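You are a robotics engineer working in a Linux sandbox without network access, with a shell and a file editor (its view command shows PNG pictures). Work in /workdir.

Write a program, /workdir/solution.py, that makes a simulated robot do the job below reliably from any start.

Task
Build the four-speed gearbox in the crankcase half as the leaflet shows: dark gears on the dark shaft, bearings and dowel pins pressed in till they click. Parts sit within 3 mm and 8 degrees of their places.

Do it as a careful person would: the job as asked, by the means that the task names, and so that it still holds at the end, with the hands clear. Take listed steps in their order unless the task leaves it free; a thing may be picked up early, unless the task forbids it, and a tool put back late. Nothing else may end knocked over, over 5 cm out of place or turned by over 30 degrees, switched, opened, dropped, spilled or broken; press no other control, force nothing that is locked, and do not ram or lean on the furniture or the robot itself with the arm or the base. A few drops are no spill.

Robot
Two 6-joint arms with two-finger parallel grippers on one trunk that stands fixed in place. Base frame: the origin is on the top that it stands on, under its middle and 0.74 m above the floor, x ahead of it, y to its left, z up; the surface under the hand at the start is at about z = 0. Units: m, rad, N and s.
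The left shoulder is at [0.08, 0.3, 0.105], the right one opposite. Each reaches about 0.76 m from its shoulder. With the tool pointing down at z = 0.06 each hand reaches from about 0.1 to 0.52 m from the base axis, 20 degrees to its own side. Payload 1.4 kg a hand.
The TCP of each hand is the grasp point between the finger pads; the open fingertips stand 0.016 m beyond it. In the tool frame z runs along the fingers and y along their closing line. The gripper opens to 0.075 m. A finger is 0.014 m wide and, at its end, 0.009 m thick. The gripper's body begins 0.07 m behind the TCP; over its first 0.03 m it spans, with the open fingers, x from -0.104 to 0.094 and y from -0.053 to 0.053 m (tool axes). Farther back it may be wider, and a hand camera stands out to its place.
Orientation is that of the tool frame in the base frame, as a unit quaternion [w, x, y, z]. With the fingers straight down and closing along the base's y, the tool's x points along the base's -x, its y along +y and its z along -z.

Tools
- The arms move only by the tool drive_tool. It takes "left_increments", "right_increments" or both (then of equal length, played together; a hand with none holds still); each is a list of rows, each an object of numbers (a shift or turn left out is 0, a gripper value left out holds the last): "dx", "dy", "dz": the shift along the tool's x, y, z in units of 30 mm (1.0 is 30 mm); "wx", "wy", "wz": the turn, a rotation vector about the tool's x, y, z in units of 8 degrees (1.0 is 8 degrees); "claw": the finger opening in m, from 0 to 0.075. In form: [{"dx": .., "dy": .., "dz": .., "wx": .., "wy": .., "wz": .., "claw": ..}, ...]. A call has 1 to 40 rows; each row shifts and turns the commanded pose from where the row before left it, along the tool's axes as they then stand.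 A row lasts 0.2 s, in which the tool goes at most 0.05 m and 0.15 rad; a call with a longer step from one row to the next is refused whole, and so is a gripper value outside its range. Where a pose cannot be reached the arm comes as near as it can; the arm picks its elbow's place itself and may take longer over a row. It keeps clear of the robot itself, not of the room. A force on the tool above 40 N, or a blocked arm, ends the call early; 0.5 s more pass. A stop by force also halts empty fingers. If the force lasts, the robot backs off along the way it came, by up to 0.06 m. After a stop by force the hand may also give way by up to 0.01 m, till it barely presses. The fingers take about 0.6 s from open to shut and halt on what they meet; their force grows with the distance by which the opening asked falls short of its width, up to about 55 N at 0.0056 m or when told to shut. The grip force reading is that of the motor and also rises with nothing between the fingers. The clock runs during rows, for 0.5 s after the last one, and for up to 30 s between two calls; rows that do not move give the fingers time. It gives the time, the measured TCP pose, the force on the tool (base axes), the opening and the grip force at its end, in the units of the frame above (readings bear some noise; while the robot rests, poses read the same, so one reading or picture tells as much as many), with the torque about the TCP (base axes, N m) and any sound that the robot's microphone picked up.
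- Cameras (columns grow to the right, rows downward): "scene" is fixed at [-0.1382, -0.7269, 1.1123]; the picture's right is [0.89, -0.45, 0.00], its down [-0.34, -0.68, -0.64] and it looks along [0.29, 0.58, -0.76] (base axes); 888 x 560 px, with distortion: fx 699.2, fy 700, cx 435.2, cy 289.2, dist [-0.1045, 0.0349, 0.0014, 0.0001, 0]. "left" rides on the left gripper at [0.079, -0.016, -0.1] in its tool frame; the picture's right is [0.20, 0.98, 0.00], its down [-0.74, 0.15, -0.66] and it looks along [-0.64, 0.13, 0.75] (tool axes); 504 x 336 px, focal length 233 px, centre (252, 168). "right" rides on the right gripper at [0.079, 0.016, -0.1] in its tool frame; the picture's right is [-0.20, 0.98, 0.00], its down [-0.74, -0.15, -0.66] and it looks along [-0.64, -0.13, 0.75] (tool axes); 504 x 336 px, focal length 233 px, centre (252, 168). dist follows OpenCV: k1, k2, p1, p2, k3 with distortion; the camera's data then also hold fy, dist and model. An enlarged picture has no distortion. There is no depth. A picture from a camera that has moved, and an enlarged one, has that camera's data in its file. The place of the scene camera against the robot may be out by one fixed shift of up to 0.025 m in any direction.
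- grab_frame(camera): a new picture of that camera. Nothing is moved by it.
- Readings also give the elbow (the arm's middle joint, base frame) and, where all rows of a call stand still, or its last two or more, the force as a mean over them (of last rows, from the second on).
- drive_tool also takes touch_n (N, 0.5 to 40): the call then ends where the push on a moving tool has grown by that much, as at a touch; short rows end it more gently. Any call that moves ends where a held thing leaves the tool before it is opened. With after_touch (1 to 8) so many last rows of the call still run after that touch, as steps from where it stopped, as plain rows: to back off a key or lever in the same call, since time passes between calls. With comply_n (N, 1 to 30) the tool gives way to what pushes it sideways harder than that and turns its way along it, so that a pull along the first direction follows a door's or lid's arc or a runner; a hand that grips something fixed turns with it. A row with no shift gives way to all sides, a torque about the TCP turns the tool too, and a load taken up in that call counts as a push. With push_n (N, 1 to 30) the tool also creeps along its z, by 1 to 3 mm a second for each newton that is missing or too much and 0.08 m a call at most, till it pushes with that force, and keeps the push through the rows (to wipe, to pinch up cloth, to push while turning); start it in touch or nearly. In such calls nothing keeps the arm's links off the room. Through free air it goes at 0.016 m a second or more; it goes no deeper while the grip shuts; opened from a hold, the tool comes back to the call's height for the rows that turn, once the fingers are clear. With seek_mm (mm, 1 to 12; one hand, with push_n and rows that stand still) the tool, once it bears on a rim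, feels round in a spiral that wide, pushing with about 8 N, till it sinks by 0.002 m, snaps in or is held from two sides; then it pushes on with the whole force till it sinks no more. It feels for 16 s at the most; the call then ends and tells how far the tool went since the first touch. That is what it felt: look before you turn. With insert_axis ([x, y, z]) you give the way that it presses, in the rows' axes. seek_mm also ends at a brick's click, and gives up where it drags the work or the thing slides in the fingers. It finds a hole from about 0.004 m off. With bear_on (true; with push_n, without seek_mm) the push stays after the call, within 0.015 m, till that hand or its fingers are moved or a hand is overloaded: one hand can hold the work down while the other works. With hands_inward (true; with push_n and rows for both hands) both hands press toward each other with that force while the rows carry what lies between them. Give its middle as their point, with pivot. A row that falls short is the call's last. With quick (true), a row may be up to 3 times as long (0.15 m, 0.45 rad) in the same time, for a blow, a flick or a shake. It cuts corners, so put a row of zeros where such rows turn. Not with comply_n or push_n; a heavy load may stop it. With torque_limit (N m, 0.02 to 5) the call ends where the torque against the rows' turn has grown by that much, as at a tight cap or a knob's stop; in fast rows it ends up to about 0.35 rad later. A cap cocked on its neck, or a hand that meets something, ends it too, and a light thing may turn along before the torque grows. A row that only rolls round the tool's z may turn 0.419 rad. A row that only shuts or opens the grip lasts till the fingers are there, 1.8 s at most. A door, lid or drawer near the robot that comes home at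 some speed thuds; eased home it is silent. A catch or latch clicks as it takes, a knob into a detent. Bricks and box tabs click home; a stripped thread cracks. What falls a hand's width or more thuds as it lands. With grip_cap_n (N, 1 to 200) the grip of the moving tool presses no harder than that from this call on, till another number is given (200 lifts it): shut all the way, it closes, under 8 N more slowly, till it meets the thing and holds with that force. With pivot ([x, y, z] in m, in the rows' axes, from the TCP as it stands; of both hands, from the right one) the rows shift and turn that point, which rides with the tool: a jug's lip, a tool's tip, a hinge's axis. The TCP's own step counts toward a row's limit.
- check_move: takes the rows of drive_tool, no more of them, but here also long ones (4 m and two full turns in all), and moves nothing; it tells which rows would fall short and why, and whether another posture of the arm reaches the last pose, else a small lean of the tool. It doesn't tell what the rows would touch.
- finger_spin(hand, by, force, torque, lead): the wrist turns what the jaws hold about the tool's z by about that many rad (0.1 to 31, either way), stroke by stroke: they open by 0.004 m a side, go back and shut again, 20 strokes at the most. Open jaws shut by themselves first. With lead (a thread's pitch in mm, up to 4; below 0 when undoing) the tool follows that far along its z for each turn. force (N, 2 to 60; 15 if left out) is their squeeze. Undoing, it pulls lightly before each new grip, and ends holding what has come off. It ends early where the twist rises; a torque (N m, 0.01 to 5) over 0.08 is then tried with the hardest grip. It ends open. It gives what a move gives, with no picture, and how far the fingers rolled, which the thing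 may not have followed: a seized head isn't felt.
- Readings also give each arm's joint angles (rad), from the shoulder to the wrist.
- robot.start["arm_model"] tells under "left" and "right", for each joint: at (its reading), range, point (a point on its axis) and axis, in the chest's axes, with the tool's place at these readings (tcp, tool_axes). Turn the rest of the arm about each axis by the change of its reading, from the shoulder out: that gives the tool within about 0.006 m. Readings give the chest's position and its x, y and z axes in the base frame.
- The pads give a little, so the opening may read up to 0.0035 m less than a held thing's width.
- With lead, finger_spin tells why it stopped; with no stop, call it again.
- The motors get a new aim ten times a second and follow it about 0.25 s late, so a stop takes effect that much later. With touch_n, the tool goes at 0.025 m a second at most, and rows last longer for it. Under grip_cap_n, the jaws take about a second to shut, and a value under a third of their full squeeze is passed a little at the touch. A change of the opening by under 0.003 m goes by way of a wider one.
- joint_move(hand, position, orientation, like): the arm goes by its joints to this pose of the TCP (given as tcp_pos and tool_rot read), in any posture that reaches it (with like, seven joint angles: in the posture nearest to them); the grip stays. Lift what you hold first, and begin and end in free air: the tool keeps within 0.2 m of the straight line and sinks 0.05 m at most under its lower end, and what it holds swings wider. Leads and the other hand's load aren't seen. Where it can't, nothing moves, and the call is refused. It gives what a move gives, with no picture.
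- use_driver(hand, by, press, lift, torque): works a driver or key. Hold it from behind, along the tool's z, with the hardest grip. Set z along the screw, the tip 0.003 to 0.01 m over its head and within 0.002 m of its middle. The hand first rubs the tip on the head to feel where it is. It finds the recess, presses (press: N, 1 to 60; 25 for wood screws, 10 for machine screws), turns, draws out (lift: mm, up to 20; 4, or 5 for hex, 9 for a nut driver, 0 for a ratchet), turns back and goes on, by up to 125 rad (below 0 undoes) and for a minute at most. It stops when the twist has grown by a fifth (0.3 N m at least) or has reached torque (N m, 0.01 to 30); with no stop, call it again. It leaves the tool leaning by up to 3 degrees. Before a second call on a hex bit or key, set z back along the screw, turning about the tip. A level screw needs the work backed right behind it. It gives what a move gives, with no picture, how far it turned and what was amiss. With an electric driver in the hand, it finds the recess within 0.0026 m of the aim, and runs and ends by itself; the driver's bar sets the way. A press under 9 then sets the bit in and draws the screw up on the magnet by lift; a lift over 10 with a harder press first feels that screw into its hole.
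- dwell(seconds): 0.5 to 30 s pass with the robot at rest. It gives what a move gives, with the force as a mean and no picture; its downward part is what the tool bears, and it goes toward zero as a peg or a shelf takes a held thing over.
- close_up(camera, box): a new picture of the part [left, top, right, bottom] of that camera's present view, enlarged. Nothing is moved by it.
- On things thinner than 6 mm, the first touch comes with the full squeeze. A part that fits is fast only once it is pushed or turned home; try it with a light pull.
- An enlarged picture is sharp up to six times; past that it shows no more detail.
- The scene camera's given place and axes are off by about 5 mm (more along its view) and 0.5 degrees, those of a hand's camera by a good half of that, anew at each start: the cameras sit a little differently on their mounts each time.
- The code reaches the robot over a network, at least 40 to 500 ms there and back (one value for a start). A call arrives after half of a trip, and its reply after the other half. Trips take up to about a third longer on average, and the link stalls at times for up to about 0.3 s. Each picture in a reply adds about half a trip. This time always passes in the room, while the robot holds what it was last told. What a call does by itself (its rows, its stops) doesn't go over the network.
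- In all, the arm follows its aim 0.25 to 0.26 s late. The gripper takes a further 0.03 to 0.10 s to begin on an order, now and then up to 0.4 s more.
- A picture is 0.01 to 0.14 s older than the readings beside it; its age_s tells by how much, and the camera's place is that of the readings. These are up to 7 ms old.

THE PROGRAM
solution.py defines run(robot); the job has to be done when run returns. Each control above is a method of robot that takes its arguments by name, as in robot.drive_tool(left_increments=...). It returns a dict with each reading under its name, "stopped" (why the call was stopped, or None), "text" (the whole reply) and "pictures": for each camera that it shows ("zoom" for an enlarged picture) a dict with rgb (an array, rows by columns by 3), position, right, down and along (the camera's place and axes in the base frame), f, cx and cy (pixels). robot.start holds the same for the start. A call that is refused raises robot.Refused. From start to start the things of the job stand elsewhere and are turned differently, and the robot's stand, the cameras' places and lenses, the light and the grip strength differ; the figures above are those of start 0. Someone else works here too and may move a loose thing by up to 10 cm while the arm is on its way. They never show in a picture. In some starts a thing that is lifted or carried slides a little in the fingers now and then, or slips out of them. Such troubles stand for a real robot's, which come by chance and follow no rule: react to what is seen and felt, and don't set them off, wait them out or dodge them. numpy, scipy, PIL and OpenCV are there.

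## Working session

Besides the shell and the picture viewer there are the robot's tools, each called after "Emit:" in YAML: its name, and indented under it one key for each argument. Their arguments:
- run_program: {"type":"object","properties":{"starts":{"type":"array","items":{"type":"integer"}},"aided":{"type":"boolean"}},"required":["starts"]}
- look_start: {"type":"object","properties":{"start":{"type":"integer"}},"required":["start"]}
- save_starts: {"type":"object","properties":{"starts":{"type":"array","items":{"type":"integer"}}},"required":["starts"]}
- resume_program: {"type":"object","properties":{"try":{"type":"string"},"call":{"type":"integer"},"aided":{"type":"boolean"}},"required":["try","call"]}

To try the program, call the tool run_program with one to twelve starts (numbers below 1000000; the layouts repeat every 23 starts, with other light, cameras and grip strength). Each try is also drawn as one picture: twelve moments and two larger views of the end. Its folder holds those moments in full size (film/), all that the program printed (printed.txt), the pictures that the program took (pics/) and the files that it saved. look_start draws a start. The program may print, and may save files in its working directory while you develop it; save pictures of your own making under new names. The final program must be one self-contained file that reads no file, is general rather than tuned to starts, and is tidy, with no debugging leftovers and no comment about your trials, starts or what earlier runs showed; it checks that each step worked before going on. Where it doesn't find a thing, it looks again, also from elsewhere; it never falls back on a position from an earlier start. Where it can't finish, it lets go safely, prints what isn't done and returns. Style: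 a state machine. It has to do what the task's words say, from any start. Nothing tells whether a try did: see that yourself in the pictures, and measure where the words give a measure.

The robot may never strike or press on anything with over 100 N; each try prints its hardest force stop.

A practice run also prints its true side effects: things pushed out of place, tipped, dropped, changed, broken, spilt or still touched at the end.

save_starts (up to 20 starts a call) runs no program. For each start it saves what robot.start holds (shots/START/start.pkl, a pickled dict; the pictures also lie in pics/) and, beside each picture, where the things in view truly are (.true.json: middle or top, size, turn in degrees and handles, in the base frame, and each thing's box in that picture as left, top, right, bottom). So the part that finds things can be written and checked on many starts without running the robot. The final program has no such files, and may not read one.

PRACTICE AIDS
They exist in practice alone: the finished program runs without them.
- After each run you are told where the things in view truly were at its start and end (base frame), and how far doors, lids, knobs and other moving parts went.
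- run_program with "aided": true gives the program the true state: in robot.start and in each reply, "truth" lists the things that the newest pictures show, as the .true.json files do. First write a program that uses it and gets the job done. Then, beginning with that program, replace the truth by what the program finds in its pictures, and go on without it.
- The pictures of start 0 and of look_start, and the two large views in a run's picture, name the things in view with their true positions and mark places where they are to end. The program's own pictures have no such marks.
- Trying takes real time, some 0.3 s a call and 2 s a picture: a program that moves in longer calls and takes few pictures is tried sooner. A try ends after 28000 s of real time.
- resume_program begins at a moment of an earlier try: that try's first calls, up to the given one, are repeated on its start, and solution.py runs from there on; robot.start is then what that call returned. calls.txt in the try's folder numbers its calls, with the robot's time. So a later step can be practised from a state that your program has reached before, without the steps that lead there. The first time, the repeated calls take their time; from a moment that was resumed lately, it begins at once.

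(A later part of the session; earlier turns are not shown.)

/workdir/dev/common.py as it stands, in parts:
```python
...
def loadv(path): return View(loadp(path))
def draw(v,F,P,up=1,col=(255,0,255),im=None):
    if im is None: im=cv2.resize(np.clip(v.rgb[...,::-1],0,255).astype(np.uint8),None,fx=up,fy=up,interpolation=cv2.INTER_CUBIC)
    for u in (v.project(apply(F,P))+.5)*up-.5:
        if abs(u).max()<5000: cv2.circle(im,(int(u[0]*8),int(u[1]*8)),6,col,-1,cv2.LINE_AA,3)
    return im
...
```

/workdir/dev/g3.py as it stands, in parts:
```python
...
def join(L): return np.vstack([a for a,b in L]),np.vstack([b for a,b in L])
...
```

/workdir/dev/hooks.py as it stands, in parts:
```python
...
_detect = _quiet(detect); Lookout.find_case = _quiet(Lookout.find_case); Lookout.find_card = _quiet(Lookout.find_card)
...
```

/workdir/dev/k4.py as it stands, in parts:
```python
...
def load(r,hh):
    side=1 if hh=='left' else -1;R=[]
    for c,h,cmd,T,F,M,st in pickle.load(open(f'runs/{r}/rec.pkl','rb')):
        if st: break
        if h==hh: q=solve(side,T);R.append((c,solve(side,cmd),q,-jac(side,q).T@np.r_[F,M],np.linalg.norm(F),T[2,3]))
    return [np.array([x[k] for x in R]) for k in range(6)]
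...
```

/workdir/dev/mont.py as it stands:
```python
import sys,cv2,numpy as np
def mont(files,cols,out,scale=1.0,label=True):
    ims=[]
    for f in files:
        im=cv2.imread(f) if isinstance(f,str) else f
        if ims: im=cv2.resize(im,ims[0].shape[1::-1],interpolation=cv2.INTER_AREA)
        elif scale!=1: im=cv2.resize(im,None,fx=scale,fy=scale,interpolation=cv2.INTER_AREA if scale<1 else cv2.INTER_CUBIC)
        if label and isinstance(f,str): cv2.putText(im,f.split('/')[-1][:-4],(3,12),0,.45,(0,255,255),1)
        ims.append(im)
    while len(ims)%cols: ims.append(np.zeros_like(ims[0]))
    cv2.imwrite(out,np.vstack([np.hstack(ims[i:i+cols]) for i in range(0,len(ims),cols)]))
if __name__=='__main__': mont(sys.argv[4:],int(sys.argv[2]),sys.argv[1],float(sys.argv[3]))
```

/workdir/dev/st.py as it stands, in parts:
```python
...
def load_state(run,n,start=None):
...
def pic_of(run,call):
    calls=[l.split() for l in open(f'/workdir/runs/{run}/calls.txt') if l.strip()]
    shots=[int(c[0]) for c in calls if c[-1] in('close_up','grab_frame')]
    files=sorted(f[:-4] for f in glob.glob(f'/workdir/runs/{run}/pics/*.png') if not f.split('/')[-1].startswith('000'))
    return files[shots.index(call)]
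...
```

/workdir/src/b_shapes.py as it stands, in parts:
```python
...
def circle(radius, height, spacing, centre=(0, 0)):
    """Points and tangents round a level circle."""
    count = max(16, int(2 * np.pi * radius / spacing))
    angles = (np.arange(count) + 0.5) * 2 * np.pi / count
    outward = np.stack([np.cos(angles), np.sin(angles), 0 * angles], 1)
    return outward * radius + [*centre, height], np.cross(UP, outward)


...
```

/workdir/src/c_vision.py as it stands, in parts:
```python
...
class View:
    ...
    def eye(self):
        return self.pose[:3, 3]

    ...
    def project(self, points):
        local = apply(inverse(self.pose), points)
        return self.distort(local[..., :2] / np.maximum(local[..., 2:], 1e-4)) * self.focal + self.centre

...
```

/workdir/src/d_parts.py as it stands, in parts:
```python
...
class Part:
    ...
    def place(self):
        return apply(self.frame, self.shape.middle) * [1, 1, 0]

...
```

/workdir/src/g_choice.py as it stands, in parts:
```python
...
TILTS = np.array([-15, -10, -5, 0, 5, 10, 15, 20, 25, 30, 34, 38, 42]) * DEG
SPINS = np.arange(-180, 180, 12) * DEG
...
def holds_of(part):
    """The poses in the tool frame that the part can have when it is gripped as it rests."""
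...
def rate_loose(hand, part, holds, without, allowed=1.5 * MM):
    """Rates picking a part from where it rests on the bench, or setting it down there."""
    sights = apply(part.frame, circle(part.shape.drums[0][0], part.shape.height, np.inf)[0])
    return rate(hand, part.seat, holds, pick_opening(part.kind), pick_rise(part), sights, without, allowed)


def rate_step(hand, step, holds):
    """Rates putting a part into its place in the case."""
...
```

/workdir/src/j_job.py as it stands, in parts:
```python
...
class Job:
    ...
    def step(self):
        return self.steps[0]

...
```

View /workdir/dev/a.png

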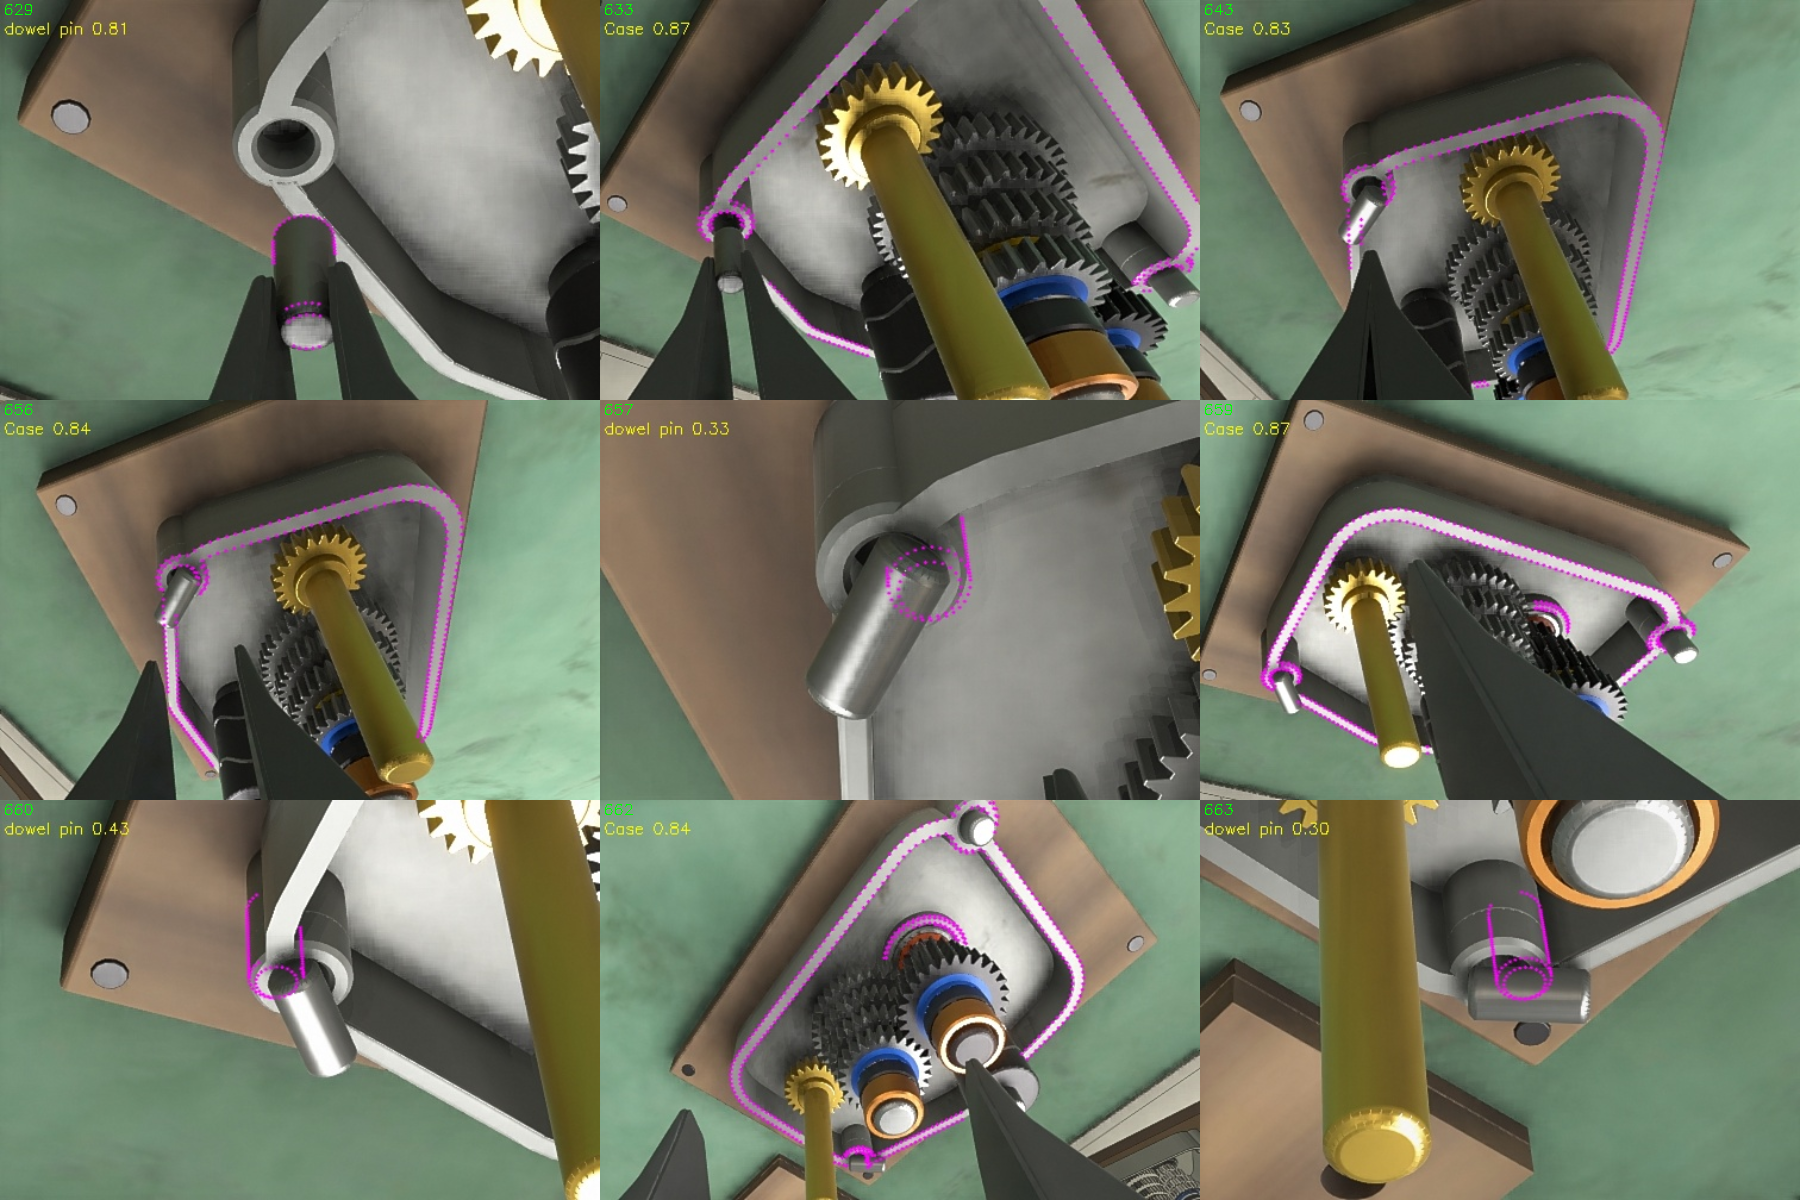

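```bash
cd /workdir/dev && cat common.py | head -30; cat > t1.py <<'EOF'
from st import *
import sys
for run in sys.argv[1:]:
    job=load_state(run,18);step=job.step;b=job.bench
    part=[p for p in b.loose if p.name==step.kind][0]
    print(run,'case',(b.case[:3,3]*1000).round(),'card',(b.card[:3,3]*1000).round(),'pin',(part.place*1000).round())
    holds=holds_of(part)
    for h in job.hands:
        r=rate_step(h,step,holds);p=rate_loose(h,part,holds,part)
        print(h.name,'pick min',p.cost.min(1).round(1))
        if not np.isfinite(r.cost.min()): print(' no put');continue
        print('spin   ',' '.join('%7d'%round(np.degrees(s)) for s in SPINS if np.isfinite(r.cost[:,list(SPINS).index(s)]).any()))
        for i,t in enumerate(TILTS):
            print('tilt %3d'%round(np.degrees(t)),' '.join('%4.1f/%-2d'%(min(r.cost[i,j],99),r.short[i,j]*1000) for j in range(len(SPINS)) if np.isfinite(r.cost[:,j]).any()))
EOF
python3 t1.py 014_start3 014_start10
```

```text
import sys,pickle,json,glob,time
sys.path.insert(0,'/workdir/dev')
for _f in sorted(glob.glob('/workdir/src/*.py')): exec(compile(open(_f).read(),_f,'exec'))
np.set_printoptions(precision=2,suppress=True,linewidth=170)
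from mont import mont
def loadp(path):
    j=json.load(open(path+'.json'));j['rgb']=cv2.imread(path+'.png')[...,::-1].copy();return j
def loadv(path): return View(loadp(path))
def draw(v,F,P,up=1,col=(255,0,255),im=None):
    if im is None: im=cv2.resize(np.clip(v.rgb[...,::-1],0,255).astype(np.uint8),None,fx=up,fy=up,interpolation=cv2.INTER_CUBIC)
    for u in (v.project(apply(F,P))+.5)*up-.5:
        if abs(u).max()<5000: cv2.circle(im,(int(u[0]*8),int(u[1]*8)),6,col,-1,cv2.LINE_AA,3)
    return im
TRUE={'shaft bearing':'bearing','dark main shaft':'main shaft','bright counter shaft':'counter shaft','kick starter shaft':'kick shaft','white-ringed bright gear':'white bright gear',
'red-ringed bright gear':'red bright gear','red-ringed dark gear':'red dark gear','yellow-ringed bright gear':'yellow bright gear','yellow-ringed dark gear':'yellow dark gear',
'blue-ringed bright gear':'blue bright gear','blue-ringed dark gear':'blue dark gear','spacer ring':'spacer ring','bronze bush':'bronze bush','shift drum':'shift drum','dowel pin':'dowel pin'}
014_start3 case [ 372. -265.    0.] card [ 562. -271.    0.] pin [ 128. -477.    0.]
left pick min [inf inf inf inf inf inf inf inf inf inf inf inf inf]
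 no put
right pick min [0.4 0.4 0.4 0.4 0.4 0.6 0.8 1.  1.1 1.2 1.3 1.4 1.6]
spin       -132    -120    -108     -96     -84     -72     -60     -48     -36     -24     -12       0      12      24      36      48      60      72      84      96     108
tilt -15  7.0/6   8.0/4   9.2/0   9.3/0   9.7/0  10.2/0  99.0/0  99.0/0  99.0/0  99.0/0  99.0/0  99.0/0  99.0/0  99.0/0  99.0/0   8.0/0  10.6/0  99.0/0  99.0/0  99.0/0  99.0/0 
tilt -10  7.6/7   7.7/5   8.3/3  10.0/0  10.0/0  10.2/0  10.1/0  10.5/0  99.0/0  99.0/0  99.0/0  99.0/0  99.0/0  99.0/0   7.7/0   7.8/0  10.9/0  10.6/5  12.3/8  99.0/0  99.0/0 
tilt  -5  8.5/5   8.0/4   8.6/3  11.4/0  10.4/0  10.3/0  10.0/0  10.1/0  10.4/0  10.3/0   9.8/0   9.5/0   8.9/0   8.0/0   7.4/0   8.2/0   8.2/3   9.1/4  10.4/5  25.3/6  99.0/0 
tilt   0 99.0/0   8.3/4   8.5/4   8.7/4  11.5/0  10.8/0  10.6/0  10.9/0  10.7/0  10.2/0   9.7/0   9.4/0   9.0/0   8.2/0   8.1/0   7.3/4   7.6/4   8.5/4   9.4/4  13.4/4  22.8/7 
tilt   5 99.0/0   8.5/3   8.2/4   8.2/4   8.1/4  10.8/0  10.5/0  10.7/0  10.3/0   9.7/0  10.2/0   8.8/0   8.5/0   8.4/0   9.3/0   7.0/4   7.0/4   8.0/3   9.4/2  13.0/1   8.0/9 
tilt  10 99.0/0   9.4/1   8.5/3   7.7/5   7.8/5  11.6/0  11.1/0  11.0/0  10.2/0  10.0/0  10.7/0   8.6/0   8.8/0   9.3/0   7.0/5   6.7/5   6.5/5   7.4/3   9.1/1  12.6/0  24.9/0 
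tilt  15 99.0/0   9.7/1   8.3/4   7.3/7   7.5/7   7.6/7  12.2/0  11.6/0  10.6/0   9.9/0  10.5/0   9.0/0   9.5/0   6.8/7   6.5/7   6.2/7   6.9/4   8.4/1  10.3/0  11.0/0  99.0/0 
tilt  20 99.0/0  10.9/0   9.7/2   8.0/5   7.1/9   7.3/9   7.2/9  13.5/0  11.6/0  10.5/0  11.2/0  10.2/0   6.6/9   6.4/9   6.3/9   5.7/9   7.8/2   8.9/0   9.1/0  10.3/0  99.0/0 
tilt  25 99.0/0  99.0/0  12.0/0   7.9/7  99.0/0  99.0/0  99.0/0  99.0/0  23.2/0  12.0/0  22.8/0  99.0/0  99.0/0  99.0/0  99.0/0   6.1/7   7.3/3   8.5/0   8.7/0  10.5/0  99.0/0 
tilt  30 99.0/0  99.0/0  13.4/0  10.1/4  99.0/0  99.0/0  99.0/0  99.0/0  99.0/0  99.0/0  99.0/0  99.0/0  99.0/0  99.0/0  99.0/0   6.9/4   8.6/0   7.8/0   8.4/0  99.0/0  99.0/0 
tilt  34 99.0/0  99.0/0  13.7/0  13.6/2  19.7/6  99.0/0  99.0/0  99.0/0  99.0/0  99.0/0  99.0/0  99.0/0  99.0/0  99.0/0  99.0/0   6.4/6   8.2/0   7.6/0   8.5/0  99.0/0  99.0/0 
tilt  38 99.0/0  99.0/0  99.0/0  10.1/8  10.2/8  99.0/0  99.0/0  99.0/0  99.0/0  99.0/0  99.0/0  99.0/0  99.0/0  99.0/0   6.5/8   8.1/2   7.8/0   7.3/0   8.7/0  99.0/0  99.0/0 
tilt  42 99.0/0  99.0/0  99.0/0  99.0/0  99.0/0  99.0/0  99.0/0  99.0/0  99.0/0  99.0/0  99.0/0  99.0/0  99.0/0  99.0/0  17.7/4   8.9/0   7.5/0   7.3/0  99.0/0  99.0/0  99.0/0 
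014_start10 case [ 352. -279.    0.] card [ 534. -251.    0.] pin [ 132. -328.    0.]
left pick min [inf inf inf inf inf inf inf inf inf inf inf inf inf]
 no put
right pick min [inf inf inf inf inf inf inf inf inf inf inf inf inf]
spin       -132    -120    -108     -96     -84     -72     -60     -48     -36     -24     -12       0      12      24      36      48      60      72      84      96     108
tilt -15  6.8/6   7.8/4   9.3/0   9.3/0   9.7/0  10.0/0  99.0/0  99.0/0  99.0/0  99.0/0  99.0/0  99.0/0  99.0/0  99.0/0  99.0/0   7.8/0  11.3/0  99.0/0  99.0/0  99.0/0  99.0/0 
tilt -10  7.2/7   7.8/5   8.3/3  10.0/0  10.0/0  10.0/0   9.9/0  10.1/0  99.0/0  99.0/0  99.0/0  99.0/0  99.0/0   8.4/0   7.3/0   7.5/0  10.7/0  10.6/5  12.3/8  99.0/0  99.0/0 
tilt  -5  8.3/5   7.9/4   8.6/3  11.4/0  10.4/0  10.3/0  10.0/0   9.9/0  10.3/0  10.2/0   9.5/0   9.2/0   8.8/0   7.9/0   7.4/0   8.1/0   8.1/3   9.2/4  10.4/5  25.6/6  99.0/0 
tilt   0  9.1/4   8.3/4   8.5/4   8.7/4  11.5/0  10.8/0  10.5/0  10.8/0  10.7/0  10.1/0   9.5/0   9.3/0   9.0/0   8.2/0   8.0/0   7.3/4   7.6/4   8.5/4   9.5/4  10.3/7  22.4/7 
tilt   5 99.0/0   8.5/3   8.2/4   8.2/4   8.1/4  10.8/0  10.4/0  10.7/0  10.2/0   9.7/0  10.2/0   8.8/0   8.5/0   8.3/0   9.1/0   6.9/4   7.0/4   8.0/3   9.5/2  13.1/1   8.5/8 
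tilt  10 99.0/0   9.4/1   8.5/3   7.6/5   7.9/5  11.5/0  11.0/0  10.9/0  10.2/0   9.4/0  10.8/0   8.7/0   8.7/0   9.2/0   7.0/5   6.5/5   6.5/5   7.4/3   9.1/1  12.6/0  99.0/0 
tilt  15 99.0/0   9.6/1   8.2/4   7.2/7   7.4/7   7.5/7  12.1/0  11.5/0  10.6/0   9.6/0  10.8/0   9.1/0   9.4/0   6.7/7   6.5/7   6.1/7   6.8/4   8.5/1  10.3/0  10.8/0  99.0/0 
tilt  20 99.0/0  10.5/0   9.7/2   8.0/5   7.0/9   7.3/9   7.2/9  13.5/0  11.5/0  10.4/0  11.1/0  10.2/0   6.3/9   6.6/9   6.2/9   5.6/9   7.9/2   8.9/0   9.1/0  10.1/0  99.0/0 
tilt  25 99.0/0  99.0/0  11.9/0   7.8/7  99.0/0  99.0/0  99.0/0  99.0/0  13.0/0  11.5/0  12.6/0  99.0/0  99.0/0  99.0/0  99.0/0   6.0/7   7.3/3   8.5/0   8.7/0  10.3/0  99.0/0 
tilt  30 99.0/0  99.0/0  13.1/0  10.0/4  99.0/0  99.0/0  99.0/0  99.0/0  99.0/0  99.0/0  99.0/0  99.0/0  99.0/0  99.0/0  99.0/0   6.8/4   8.6/0   7.9/0   8.4/0  99.0/0  99.0/0 
tilt  34 99.0/0  99.0/0  13.3/0  13.5/2  19.8/6  99.0/0  99.0/0  99.0/0  99.0/0  99.0/0  99.0/0  99.0/0  99.0/0  99.0/0  99.0/0   6.3/6   8.2/0   7.6/0   8.4/0  99.0/0  99.0/0 
tilt  38 99.0/0  99.0/0  13.9/0  10.0/8  10.2/8  99.0/0  99.0/0  99.0/0  99.0/0  99.0/0  99.0/0  99.0/0  99.0/0  99.0/0   6.5/8   7.7/2   7.8/0   7.4/0   8.6/0  99.0/0  99.0/0 
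tilt  42 99.0/0  99.0/0  99.0/0  99.0/0  99.0/0  99.0/0  99.0/0  99.0/0  99.0/0  99.0/0  99.0/0  99.0/0  99.0/0  99.0/0  17.8/4   8.4/0   7.6/0   7.3/0  99.0/0  99.0/0  99.0/0 
```

```bash
cd /workdir && ls shots shots/10 shots/10/pics; python3 - <<'EOF'
import json,glob
for s in (10,):
    for f in sorted(glob.glob(f'/workdir/shots/{s}/pics/*.true.json')):
        j=json.load(open(f)); j=j if isinstance(j,list) else j.get('things',j)
        print(f)
        for t in j: print('  ',t['name'],t.get('centre'))
EOF
grep -n "dowel" runs/014_start10/log.txt | cut -c1-700 | head -20; cat runs/014_start10/printed.txt | tail -5
```

```text
shots:
0
1
10
11
2
3
4
5
6
7
8
9

shots/10:
pics
start.pkl

shots/10/pics:
000_left.json
000_left.png
000_left.true.json
000_right.json
000_right.png
000_right.true.json
000_scene.json
000_scene.png
000_scene.true.json
/workdir/shots/10/pics/000_left.true.json
   dark main shaft [0.465, -0.47, 0.054]
   bright counter shaft [0.465, -0.525, 0.054]
   shift drum [0.291, -0.457, 0.041]
   kick starter shaft [0.494, -0.388, 0.055]
   white-ringed bright gear [0.353, -0.04, 0.008]
   red-ringed bright gear [0.586, 0.092, 0.008]
   red-ringed dark gear [0.413, -0.141, 0.008]
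   yellow-ringed bright gear [0.189, -0.145, 0.008]
   yellow-ringed dark gear [0.179, -0.073, 0.008]
   blue-ringed bright gear [0.511, 0.005, 0.008]
   blue-ringed dark gear [0.48, 0.077, 0.008]
   spacer ring [0.17, -0.429, 0.005]
   bronze bush [0.279, -0.547, 0.007]
   spacer ring [0.25, -0.4, 0.005]
   bronze bush [0.614, -0.594, 0.007]
   shaft bearing [0.243, -0.349, 0.005]
/workdir/shots/10/pics/000_right.true.json
   dark main shaft [0.465, -0.47, 0.054]
   bright counter shaft [0.465, -0.525, 0.054]
   shift drum [0.291, -0.457, 0.041]
   kick starter shaft [0.494, -0.388, 0.055]
   white-ringed bright gear [0.353, -0.04, 0.008]
   red-ringed bright gear [0.586, 0.092, 0.008]
   red-ringed dark gear [0.413, -0.141, 0.008]
   yellow-ringed bright gear [0.189, -0.145, 0.008]
   yellow-ringed dark gear [0.179, -0.073, 0.008]
   blue-ringed bright gear [0.511, 0.005, 0.008]
   blue-ringed dark gear [0.48, 0.077, 0.008]
   spacer ring [0.17, -0.429, 0.005]
   bronze bush [0.279, -0.547, 0.007]
   spacer ring [0.25, -0.4, 0.005]
   bronze bush [0.614, -0.594, 0.007]
   shaft bearing [0.243, -0.349, 0.005]
/workdir/shots/10/pics/000_scene.true.json
   dark main shaft [0.465, -0.47, 0.054]
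   bright counter shaft [0.465, -0.525, 0.054]
   shift drum [0.291, -0.457, 0.041]
   kick starter shaft [0.494, -0.388, 0.055]
   white-ringed bright gear [0.353, -0.04, 0.008]
   red-ringed bright gear [0.586, 0.092, 0.008]
   red-ringed dark gear [0.413, -0.141, 0.008]
   yellow-ringed bright gear [0.189, -0.145, 0.008]
   yellow-ringed dark gear [0.179, -0.073, 0.008]
   blue-ringed bright gear [0.511, 0.005, 0.008]
   blue-ringed dark gear [0.48, 0.077, 0.008]
   spacer ring [0.17, -0.429, 0.005]
   bronze bush [0.279, -0.547, 0.007]
   spacer ring [0.25, -0.4, 0.005]
   bronze bush [0.614, -0.594, 0.007]
   shaft bearing [0.243, -0.349, 0.005]
2:   5   10.9   case [ 351.5 -278.5    0. ] card [ 534.3 -250.8    0. ] missing ['bearing', 'main shaft', 'counter shaft', 'kick shaft', 'white bright gear', 'red bright gear', 'red dark gear', 'yellow bright gear', 'yellow dark gear', 'blue bright gear', 'blue dark gear', 'spacer ring', 'bronze bush', 'shift drum', 'dowel pin']
5:   6   10.9   detect 15 shift drum [ 283. -439.] 159; bronze bush [ 270. -528.] 86; dowel pin [ 368. -600.] 37
6:   7   10.9   detect 15 yellow bright gear [ 181. -126.] 210; shift drum [ 283. -439.] 148; spacer ring [ 242. -381.] 103; spacer ring [ 162. -410.] 101; bearing [ 158. -239.] 96; bearing [ 234. -329.] 92; dowel pin [ 132. -328.] 21
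8:   9   10.9   detect 15 counter shaft [ 456. -507.] 107; main shaft [ 457. -452.] 106; bronze bush [ 606. -575.] 84; dowel pin [ 368. -600.] 37
12:  11   10.9    bearing [ 158. -239.] 96; bearing [ 234. -329.] 92; main shaft [ 457. -452.] 106; counter shaft [ 456. -507.] 107; kick shaft [ 486. -369.] 136; white bright gear [345. -21.] 294; red bright gear [578. 111.] 221; red dark gear [ 405. -121.] 76; yellow bright gear [ 181. -126.] 217; yellow dark gear [171. -54.] 176; blue bright gear [504.  24.] 222; blue dark gear [473.  97.] 211; spacer ring [ 242. -381.] 103; spacer ring [ 162. -410.] 101; bronze bush [ 270. -528.] 86; bronze bush [ 606. -575.] 84; shift drum [ 283. -439.] 159; dowel pin [ 368. -600.] 37; dowel pin [ 132. -328.] 21
711: 651 1192.0 CHOOSE ('dowel pin', 'near pin')
714: 654 1202.1   fit dowel pin q0.74 n115 d [ 2.  -0.2 -0.7] [ 1.1  2.1 11.6] at [ 370.5 -600.1   -0.7] z [ 2.3 -0.6]
718: 660 1209.1   fit dowel pin q0.68 n113 d [-1.2  0.9 -1.4] [-0.6 -0.1 -0.9] at [ 370.2 -598.8   -1.4] z [-0.3  0.6]
720: 666 1216.8   fit dowel pin q0.71 n66 d [-2.   0.5  1.2] [ 0.3 -1.6 19.5] at [ 368.3 -598.    22.2] z [-1.1 -1.2]
724: 669 1224.2   fit dowel pin q0.84 n64 d [ 2.1  0.4 -2.6] [0.8 1.2 1.9] at [ 324.1 -187.1   68.4] z [1.3 0.9]
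728: 672 1228.1   fit dowel pin q0.85 n59 d [ 0.6  0.1 -0.9] [ 1.3  1.4 -0.3] at [ 321.8 -186.8   73.3] z [1.9 0.6]
744: 683 1243.4   fit dowel pin q0.56 n100 d [-0.1  0.   0.6] [1.4 1.  0.7] at [ 321.6 -188.2   41.6] z [1.7 0.3]
746: 683 1243.4 CHOOSE ('dowel pin', 'far pin')
749: 684 1254.5 Not done: dowel pin (far pin) is not in place.
left 1 t 1254.5 real 2522
```

View /workdir/runs/014_start10/film.png

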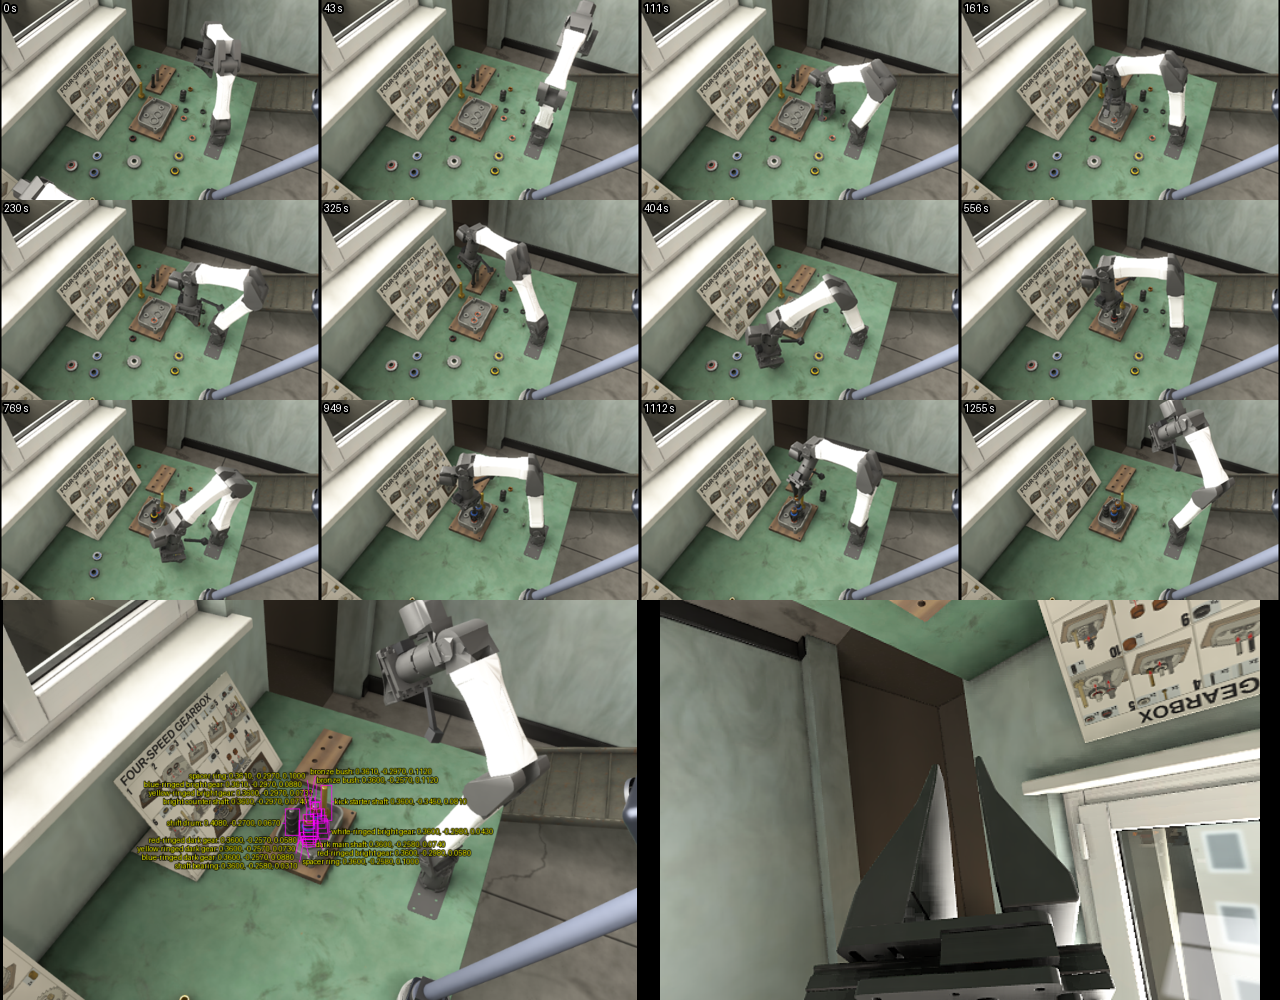

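```bash
cd /workdir && cat src/h_search.py; sed -n 1,12p runs/014_start10/log.txt | cut -c1-400; ls runs/014_start10/pics | head -30
```

```text
# ---------------------------------------------------------------- finding parts

GRID = 4 * MM
LEAST_EVIDENCE = {name: 12 if name == "dowel pin" else 35 for name in KINDS}
STANDING_SPREAD = [3 * MM, 3 * MM, 4 * MM, 0.6 * DEG, 0.6 * DEG, 1]
LYING_SPREAD = [4 * MM, 6 * MM, 8 * MM, 8 * DEG, 1 * DEG, 1]


def tint_marks(view, kind, frame):
    """The points of a part at which the view should show a tint, in the part's frame, and that tint."""
    if not stands(frame):
        return np.outer([0.2, 0.4, 0.6, 0.8], kind.shape.height * UP), TINTS[kind.flank]
    hidden = kind.shape.hides(kind.marks, apply(inverse(frame), view.eye), -0.3 * MM)
    return kind.marks if kind.tall or hidden.all() else kind.marks[~hidden], TINTS[kind.tint]


def tint_scores(view, kind, stance, places):
    """For parts in a stance at these places: is the kind's tint at its marks, and not beside its outline?"""
    shape, axis, feet = kind.shape, stance[:3, 2], places + stance[:3, 3]
    aside = unit(np.cross(feet - view.eye, axis))[:, None]
    away = np.cross(axis, aside)
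    drums = shape.drums[:3] if kind.tall else shape.drums[-1:]
    beside = [(side * (radius + 5 * MM), 0, height) for radius, low, high in drums
              for height in np.arange(high - 2 * MM, low, -25 * MM) for side in (-1, 1)]
    if stands(stance):
        beside += [(0, drums[0][0] + 6 * MM, shape.height), (0, -shape.radius - 6 * MM, 0)]
    else:
        beside += [(0, 0, shape.height + 9 * MM), (0, 0, -9 * MM)]
    beside = np.array(beside)
    outside = feet[:, None] + beside[:, :1] * aside + beside[:, 1:2] * away + beside[:, 2:] * axis
    marks, tint = tint_marks(view, kind, pose(places.mean(0)) @ stance)
    return view.tinted(places[:, None] + apply(stance, marks), tint).mean(1) * (1 - view.tinted(outside, tint).mean(1))


def outline_evidence(shape, fit):
    return max(fit.quality - 0.45, 0) * fit.count * shape.spacing / MM


def weigh(view, kind, fit):
    """The evidence that a fit gives for a kind of part: outline explained, given that the tint agrees."""
    whole = len(kind.shape.edges(apply(inverse(fit.frame), view.eye))[0])
    marks, tint = tint_marks(view, kind, fit.frame)
    marks = apply(fit.frame, marks)
    marks = marks[view.sees(marks)]
    if fit.count < 0.55 * whole or not len(marks) or view.tinted(marks[None], tint).mean() < 0.25:
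        return 0.0
    return outline_evidence(kind.shape, fit)


def slewed(part, angles):
    """The part's frame, turned on the bench about its middle."""
    return list(pose(part.place) @ about(2, np.array(angles)) @ pose(-part.place) @ part.frame)


def examine(view, part):
    """The part as the view shows it near where it is supposed to rest."""
    if part.standing:
        fit = locate(view, part.shape, part.frame, STANDING_SPREAD, 8 * MM, 2, level=True)
    else:
        fit = locate(view, part.shape, part.frame, LYING_SPREAD, 12 * MM, 3, True, slewed(part, np.arange(-8, 9, 2) * DEG))
    origin = view.on_plane(view.project(fit.frame[:3, 3]), part.frame[2, 3])
    brightness = np.median(sample(view.rgb, view.project(apply(fit.frame, part.kind.marks))[None]))
    return Part(part.name, part.resting(pose(origin, fit.frame[:3, :3])), weigh(view, part.kind, fit), float(brightness))


def rivals(part, names):
    """What else a part might be: one that lies the other way round, or a ring or gear of much the same size."""
    if part.kind.tall:
        return [] if part.standing else [Part(part.name, *slewed(part, [np.pi]))]
    return [Part(name, part.frame) for name in names if name != part.name and part.standing
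            and not KINDS[name].tall and abs(KINDS[name].shape.radius - part.shape.radius) < 5 * MM]


def suspects(view, region, name, stances):
    """Where in a region (a grid of places on the bench) the tints suggest a part in one of these stances."""
    kind, shown = KINDS[name], view.contains(view.project(region + 0.02 * UP), -10)
    if not shown.any():
        return []
    scores = np.zeros((len(stances), *shown.shape), np.float32)
    for layer, stance in zip(scores, stances):
        layer[shown] = np.concatenate([tint_scores(view, kind, stance, places)
                                       for places in np.array_split(region[shown], min(4, shown.sum()))])
        layer[:] = 0.5 * layer + 0.5 * cv2.blur(layer, (3, 3))
    best = scores.max(0)
    peaks = np.argwhere((best >= cv2.dilate(best, np.ones((7, 7)))) & (best > 0.2))
    parts = [Part(name, pose(region[i, j]) @ stances[scores[:, i, j].argmax()], best[i, j]) for i, j in peaks]
    return [part for part in distinct(parts, 0.3) if view.sees(apply(part.frame, [0.8 * part.shape.height * UP]))[0]][:8]


def detect(view, region, names, known, fallen=False):
    """The parts of these kinds that a view shows in a region; a find may turn out to be of another known kind."""
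    finds = []
    for name in names:
        stances = [[pose(HOLDER_FOOT * UP * (name in IN_HOLDER))]]
        if fallen:
            stances.append(about(2, np.arange(0, 360, 12) * DEG) @ KINDS[name].lying)
        finds += [examine(view, part) for choices in stances for part in suspects(view, region, name, choices)]
    finds = [find for find in finds if find.evidence > 0.5 * LEAST_EVIDENCE[find.name]]
    finds += [examine(view, rival) for find in distinct(finds) for rival in rivals(find, known)]
    return distinct([find for find in finds if find.evidence > LEAST_EVIDENCE[find.name]])


def distinct(parts, share=1.0):
    """Of parts that claim the same place, the one with the most evidence; share scales the room that each takes."""
    kept = []
    for part in sorted(parts, key=lambda part: -part.evidence):
        if all(np.linalg.norm(part.place - other.place) > share * (part.shape.radius + other.shape.radius)
               for other in kept):
            kept.append(part)
    return kept


def paired(shafts):
    """The two shafts that stand side by side in their holder, the darker one as the main shaft."""
    pairs = [(a, b) for a in shafts for b in shafts
             if a.brightness < b.brightness and abs(np.linalg.norm(a.place - b.place) - HOLDER_PITCH) < 7 * MM]
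    pair = max(pairs, key=lambda pair: pair[0].evidence * pair[1].evidence, default=())
    return [Part(name, shaft.frame, shaft.evidence, shaft.brightness) for name, shaft in zip(IN_HOLDER, pair)]


def grid(low, high):
    """Places on the bench between two corners."""
    return np.stack(np.meshgrid(np.arange(low[0], high[0], GRID), np.arange(low[1], high[1], GRID), [0.0]), -1)[:, :, 0]


def box(frame, radius, height):
    return apply(frame, [(x, y, z) for x in (-radius, radius) for y in (-radius, radius) for z in (0, height)])


def beam(start, end, radius):
    length = np.linalg.norm(end - start) / MM
    return Turned([(0, length), (radius, length), (radius, 0)], spacing=1e3), pose(start, swing(UP, unit(end - start)))


class Lookout:
    """The scene camera. The bench frame is its frame, levelled by the case."""
    CASE_SPREAD = [0.02, 0.02, 0.02, 1 * DEG, 1 * DEG, 0.1]
    CARD_SPREAD = [0.02, 0.02, 3 * MM, 0.6 * DEG, 1 * DEG, 2 * DEG]

    def __init__(self, robot, bench):
        self.robot, self.bench = robot, bench
        self.whole = View(robot.start["pictures"]["scene"])

    def look(self, points=None):
        view = take_picture(self.robot, "scene", self.whole, points)
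        view.pose = self.whole.pose
        view.blockers = [beam(np.zeros(3), UP, 30)]
        for arm in self.bench.arms:
            frames = links(arm.side, arm.joints)
            chain = [shoulder(arm.side) * [1, 1, 0]] + [frame[:3, 3] for frame in frames]
            view.blockers += [beam(start, end, 48) for start, end in zip(chain, chain[1:])]
        return view

    def find_case(self):
        """Finds the case and levels the camera by it; tells whether it was seen."""
        view = self.look()
        anchors = [pose([x, y, 0]) @ about(2, yaw * DEG) for x in (0.28, 0.44) for y in np.arange(-0.56, 0.5, 0.16)
                   for yaw in range(-24, 25, 6)]
        anchors = [frame for frame in anchors if view.contains(view.project(frame[:3, 3]))]
        hits = sorted((hit for frame in anchors for hit in slide(view, CASE, frame, 0.09, 2, level=True)),
                      key=lambda hit: -hit[0])
        fits = [refine([view], CASE, frame, self.CASE_SPREAD, 2) for _, frame in hits[:10]]
        if not fits:
            return False
        frame = max(fits, key=lambda fit: (fit.quality - 0.45) * fit.count).frame
        fit = refine([self.look(box(frame @ pose(CASE.middle), 0.1, 0))], CASE, frame, self.CASE_SPREAD, 6)
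        if fit.quality < 0.55 or fit.count < 300:
            return False
        self.bench.case = upright(raised(fit.frame, -fit.frame[2, 3]))
        self.whole.pose = self.bench.case @ inverse(fit.frame) @ self.whole.pose
        return True

    def find_card(self):
        """Finds the leaflet's card behind the case; tells whether it was seen."""
        view = self.look()
        starts = [pose(self.bench.case[:3, 3] + [x, y, 0]) for x in (0.15, 0.185, 0.22) for y in np.linspace(-0.06, 0.06, 5)]
        hits = sorted((hit for frame in starts for hit in slide(view, CARD, frame, 0.025, 3, level=True)),
                      key=lambda hit: -hit[0])
        fits = [refine([view], CARD, frame, self.CARD_SPREAD, reach) for _, frame in hits[:10] for reach in (4, 8)]
        fit = max(fits, key=lambda fit: fit.quality, default=Fit(starts[0]))
        self.bench.card = upright(raised(fit.frame, -fit.frame[2, 3]))
        return fit.quality > 0.6

    def tiles(self):
        """Enlarged views that cover the bench round the case, each with its middle."""
        for middle in (np.array([x, self.bench.case[1, 3] + y, 0]) for x in (0.22, 0.52) for y in (-0.32, 0, 0.32)):
            if self.whole.contains(self.whole.project(box(pose(middle), 0.1, 0))).any():
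                view = self.look(box(pose(middle), 0.165, 0.03))
                view.blockers += self.bench.fixed_blockers()
                yield view, middle
   0    0.0 SURVEY 
   5   10.9   case [ 351.5 -278.5    0. ] card [ 534.3 -250.8    0. ] missing ['bearing', 'main shaft', 'counter shaft', 'kick shaft', 'white bright gear', 'red bright gear', 'red dark gear', 'yellow bright gear', 'yellow dark gear', 'blue bright gear', 'blue dark gear', 'spacer ring', 'bronze bush', 'shift drum', 'dowel pin']
   5   10.9    
   5   10.9 SEARCH 
   6   10.9   detect 15 shift drum [ 283. -439.] 159; bronze bush [ 270. -528.] 86; dowel pin [ 368. -600.] 37
   7   10.9   detect 15 yellow bright gear [ 181. -126.] 210; shift drum [ 283. -439.] 148; spacer ring [ 242. -381.] 103; spacer ring [ 162. -410.] 101; bearing [ 158. -239.] 96; bearing [ 234. -329.] 92; dowel pin [ 132. -328.] 21
   8   10.9   detect 15 white bright gear [345. -21.] 294; yellow bright gear [ 181. -126.] 217; yellow dark gear [171. -54.] 176
   9   10.9   detect 15 counter shaft [ 456. -507.] 107; main shaft [ 457. -452.] 106; bronze bush [ 606. -575.] 84; dowel pin [ 368. -600.] 37
  10   10.9   detect 15 kick shaft [ 486. -369.] 136; main shaft [ 457. -452.] 103; red dark gear [ 405. -121.] 76
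  11   10.9   detect 15 white bright gear [345. -21.] 264; blue bright gear [504.  24.] 222; red bright gear [578. 111.] 221; blue dark gear [473.  97.] 211; spacer ring [ 408. -124.] 48
  11   10.9   case [ 351.5 -278.5    0. ] card [ 534.3 -250.8    0. ] missing []
  11   10.9    bearing [ 158. -239.] 96; bearing [ 234. -329.] 92; main shaft [ 457. -452.] 106; counter shaft [ 456. -507.] 107; kick shaft [ 486. -369.] 136; white bright gear [345. -21.] 294; red bright gear [578. 111.] 221; red dark gear [ 405. -121.] 76; yellow bright gear [ 181. -126.] 217; yellow dark gear [171. -54.] 176; blue bright gear [504.  24.] 222; blue dark gear [473.  97.] 211; sp
000_left.json
000_left.png
000_right.json
000_right.png
000_scene.json
000_scene.png
005_scene.json
005_scene.png
006_zoom.json
006_zoom.png
007_scene.json
007_scene.png
008_zoom.json
008_zoom.png
009_zoom.json
009_zoom.png
011_zoom.json
011_zoom.png
013_zoom.json
013_zoom.png
015_zoom.json
015_zoom.png
017_zoom.json
017_zoom.png
021_right.json
021_right.png
022_zoom.json
022_zoom.png
023_zoom.json
023_zoom.png
```

```bash
cd /workdir/dev && cat > t2.py <<'EOF'
from st import *
run='014_start10';job=load_state(run,0)
ims=[]
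for c in (6,7,8,9):
    v=loadv(pic_of(run,c));v.pose=pickle.load(open(f'/workdir/runs/{run}/ov/{c:04d}_detect.pkl','rb'))[0]
    im=draw(v,np.eye(4),np.zeros((0,3)))
    for p in job.bench.loose:
        if p.name=='dowel pin':
            u=v.project(p.place[None])[0];cv2.circle(im,(int(u[0]),int(u[1])),25,(255,0,255),1)
    ims.append(im)
mont(ims,2,'/workdir/dev/a.png')
EOF
python3 t2.py
```

```text
(no output)
```

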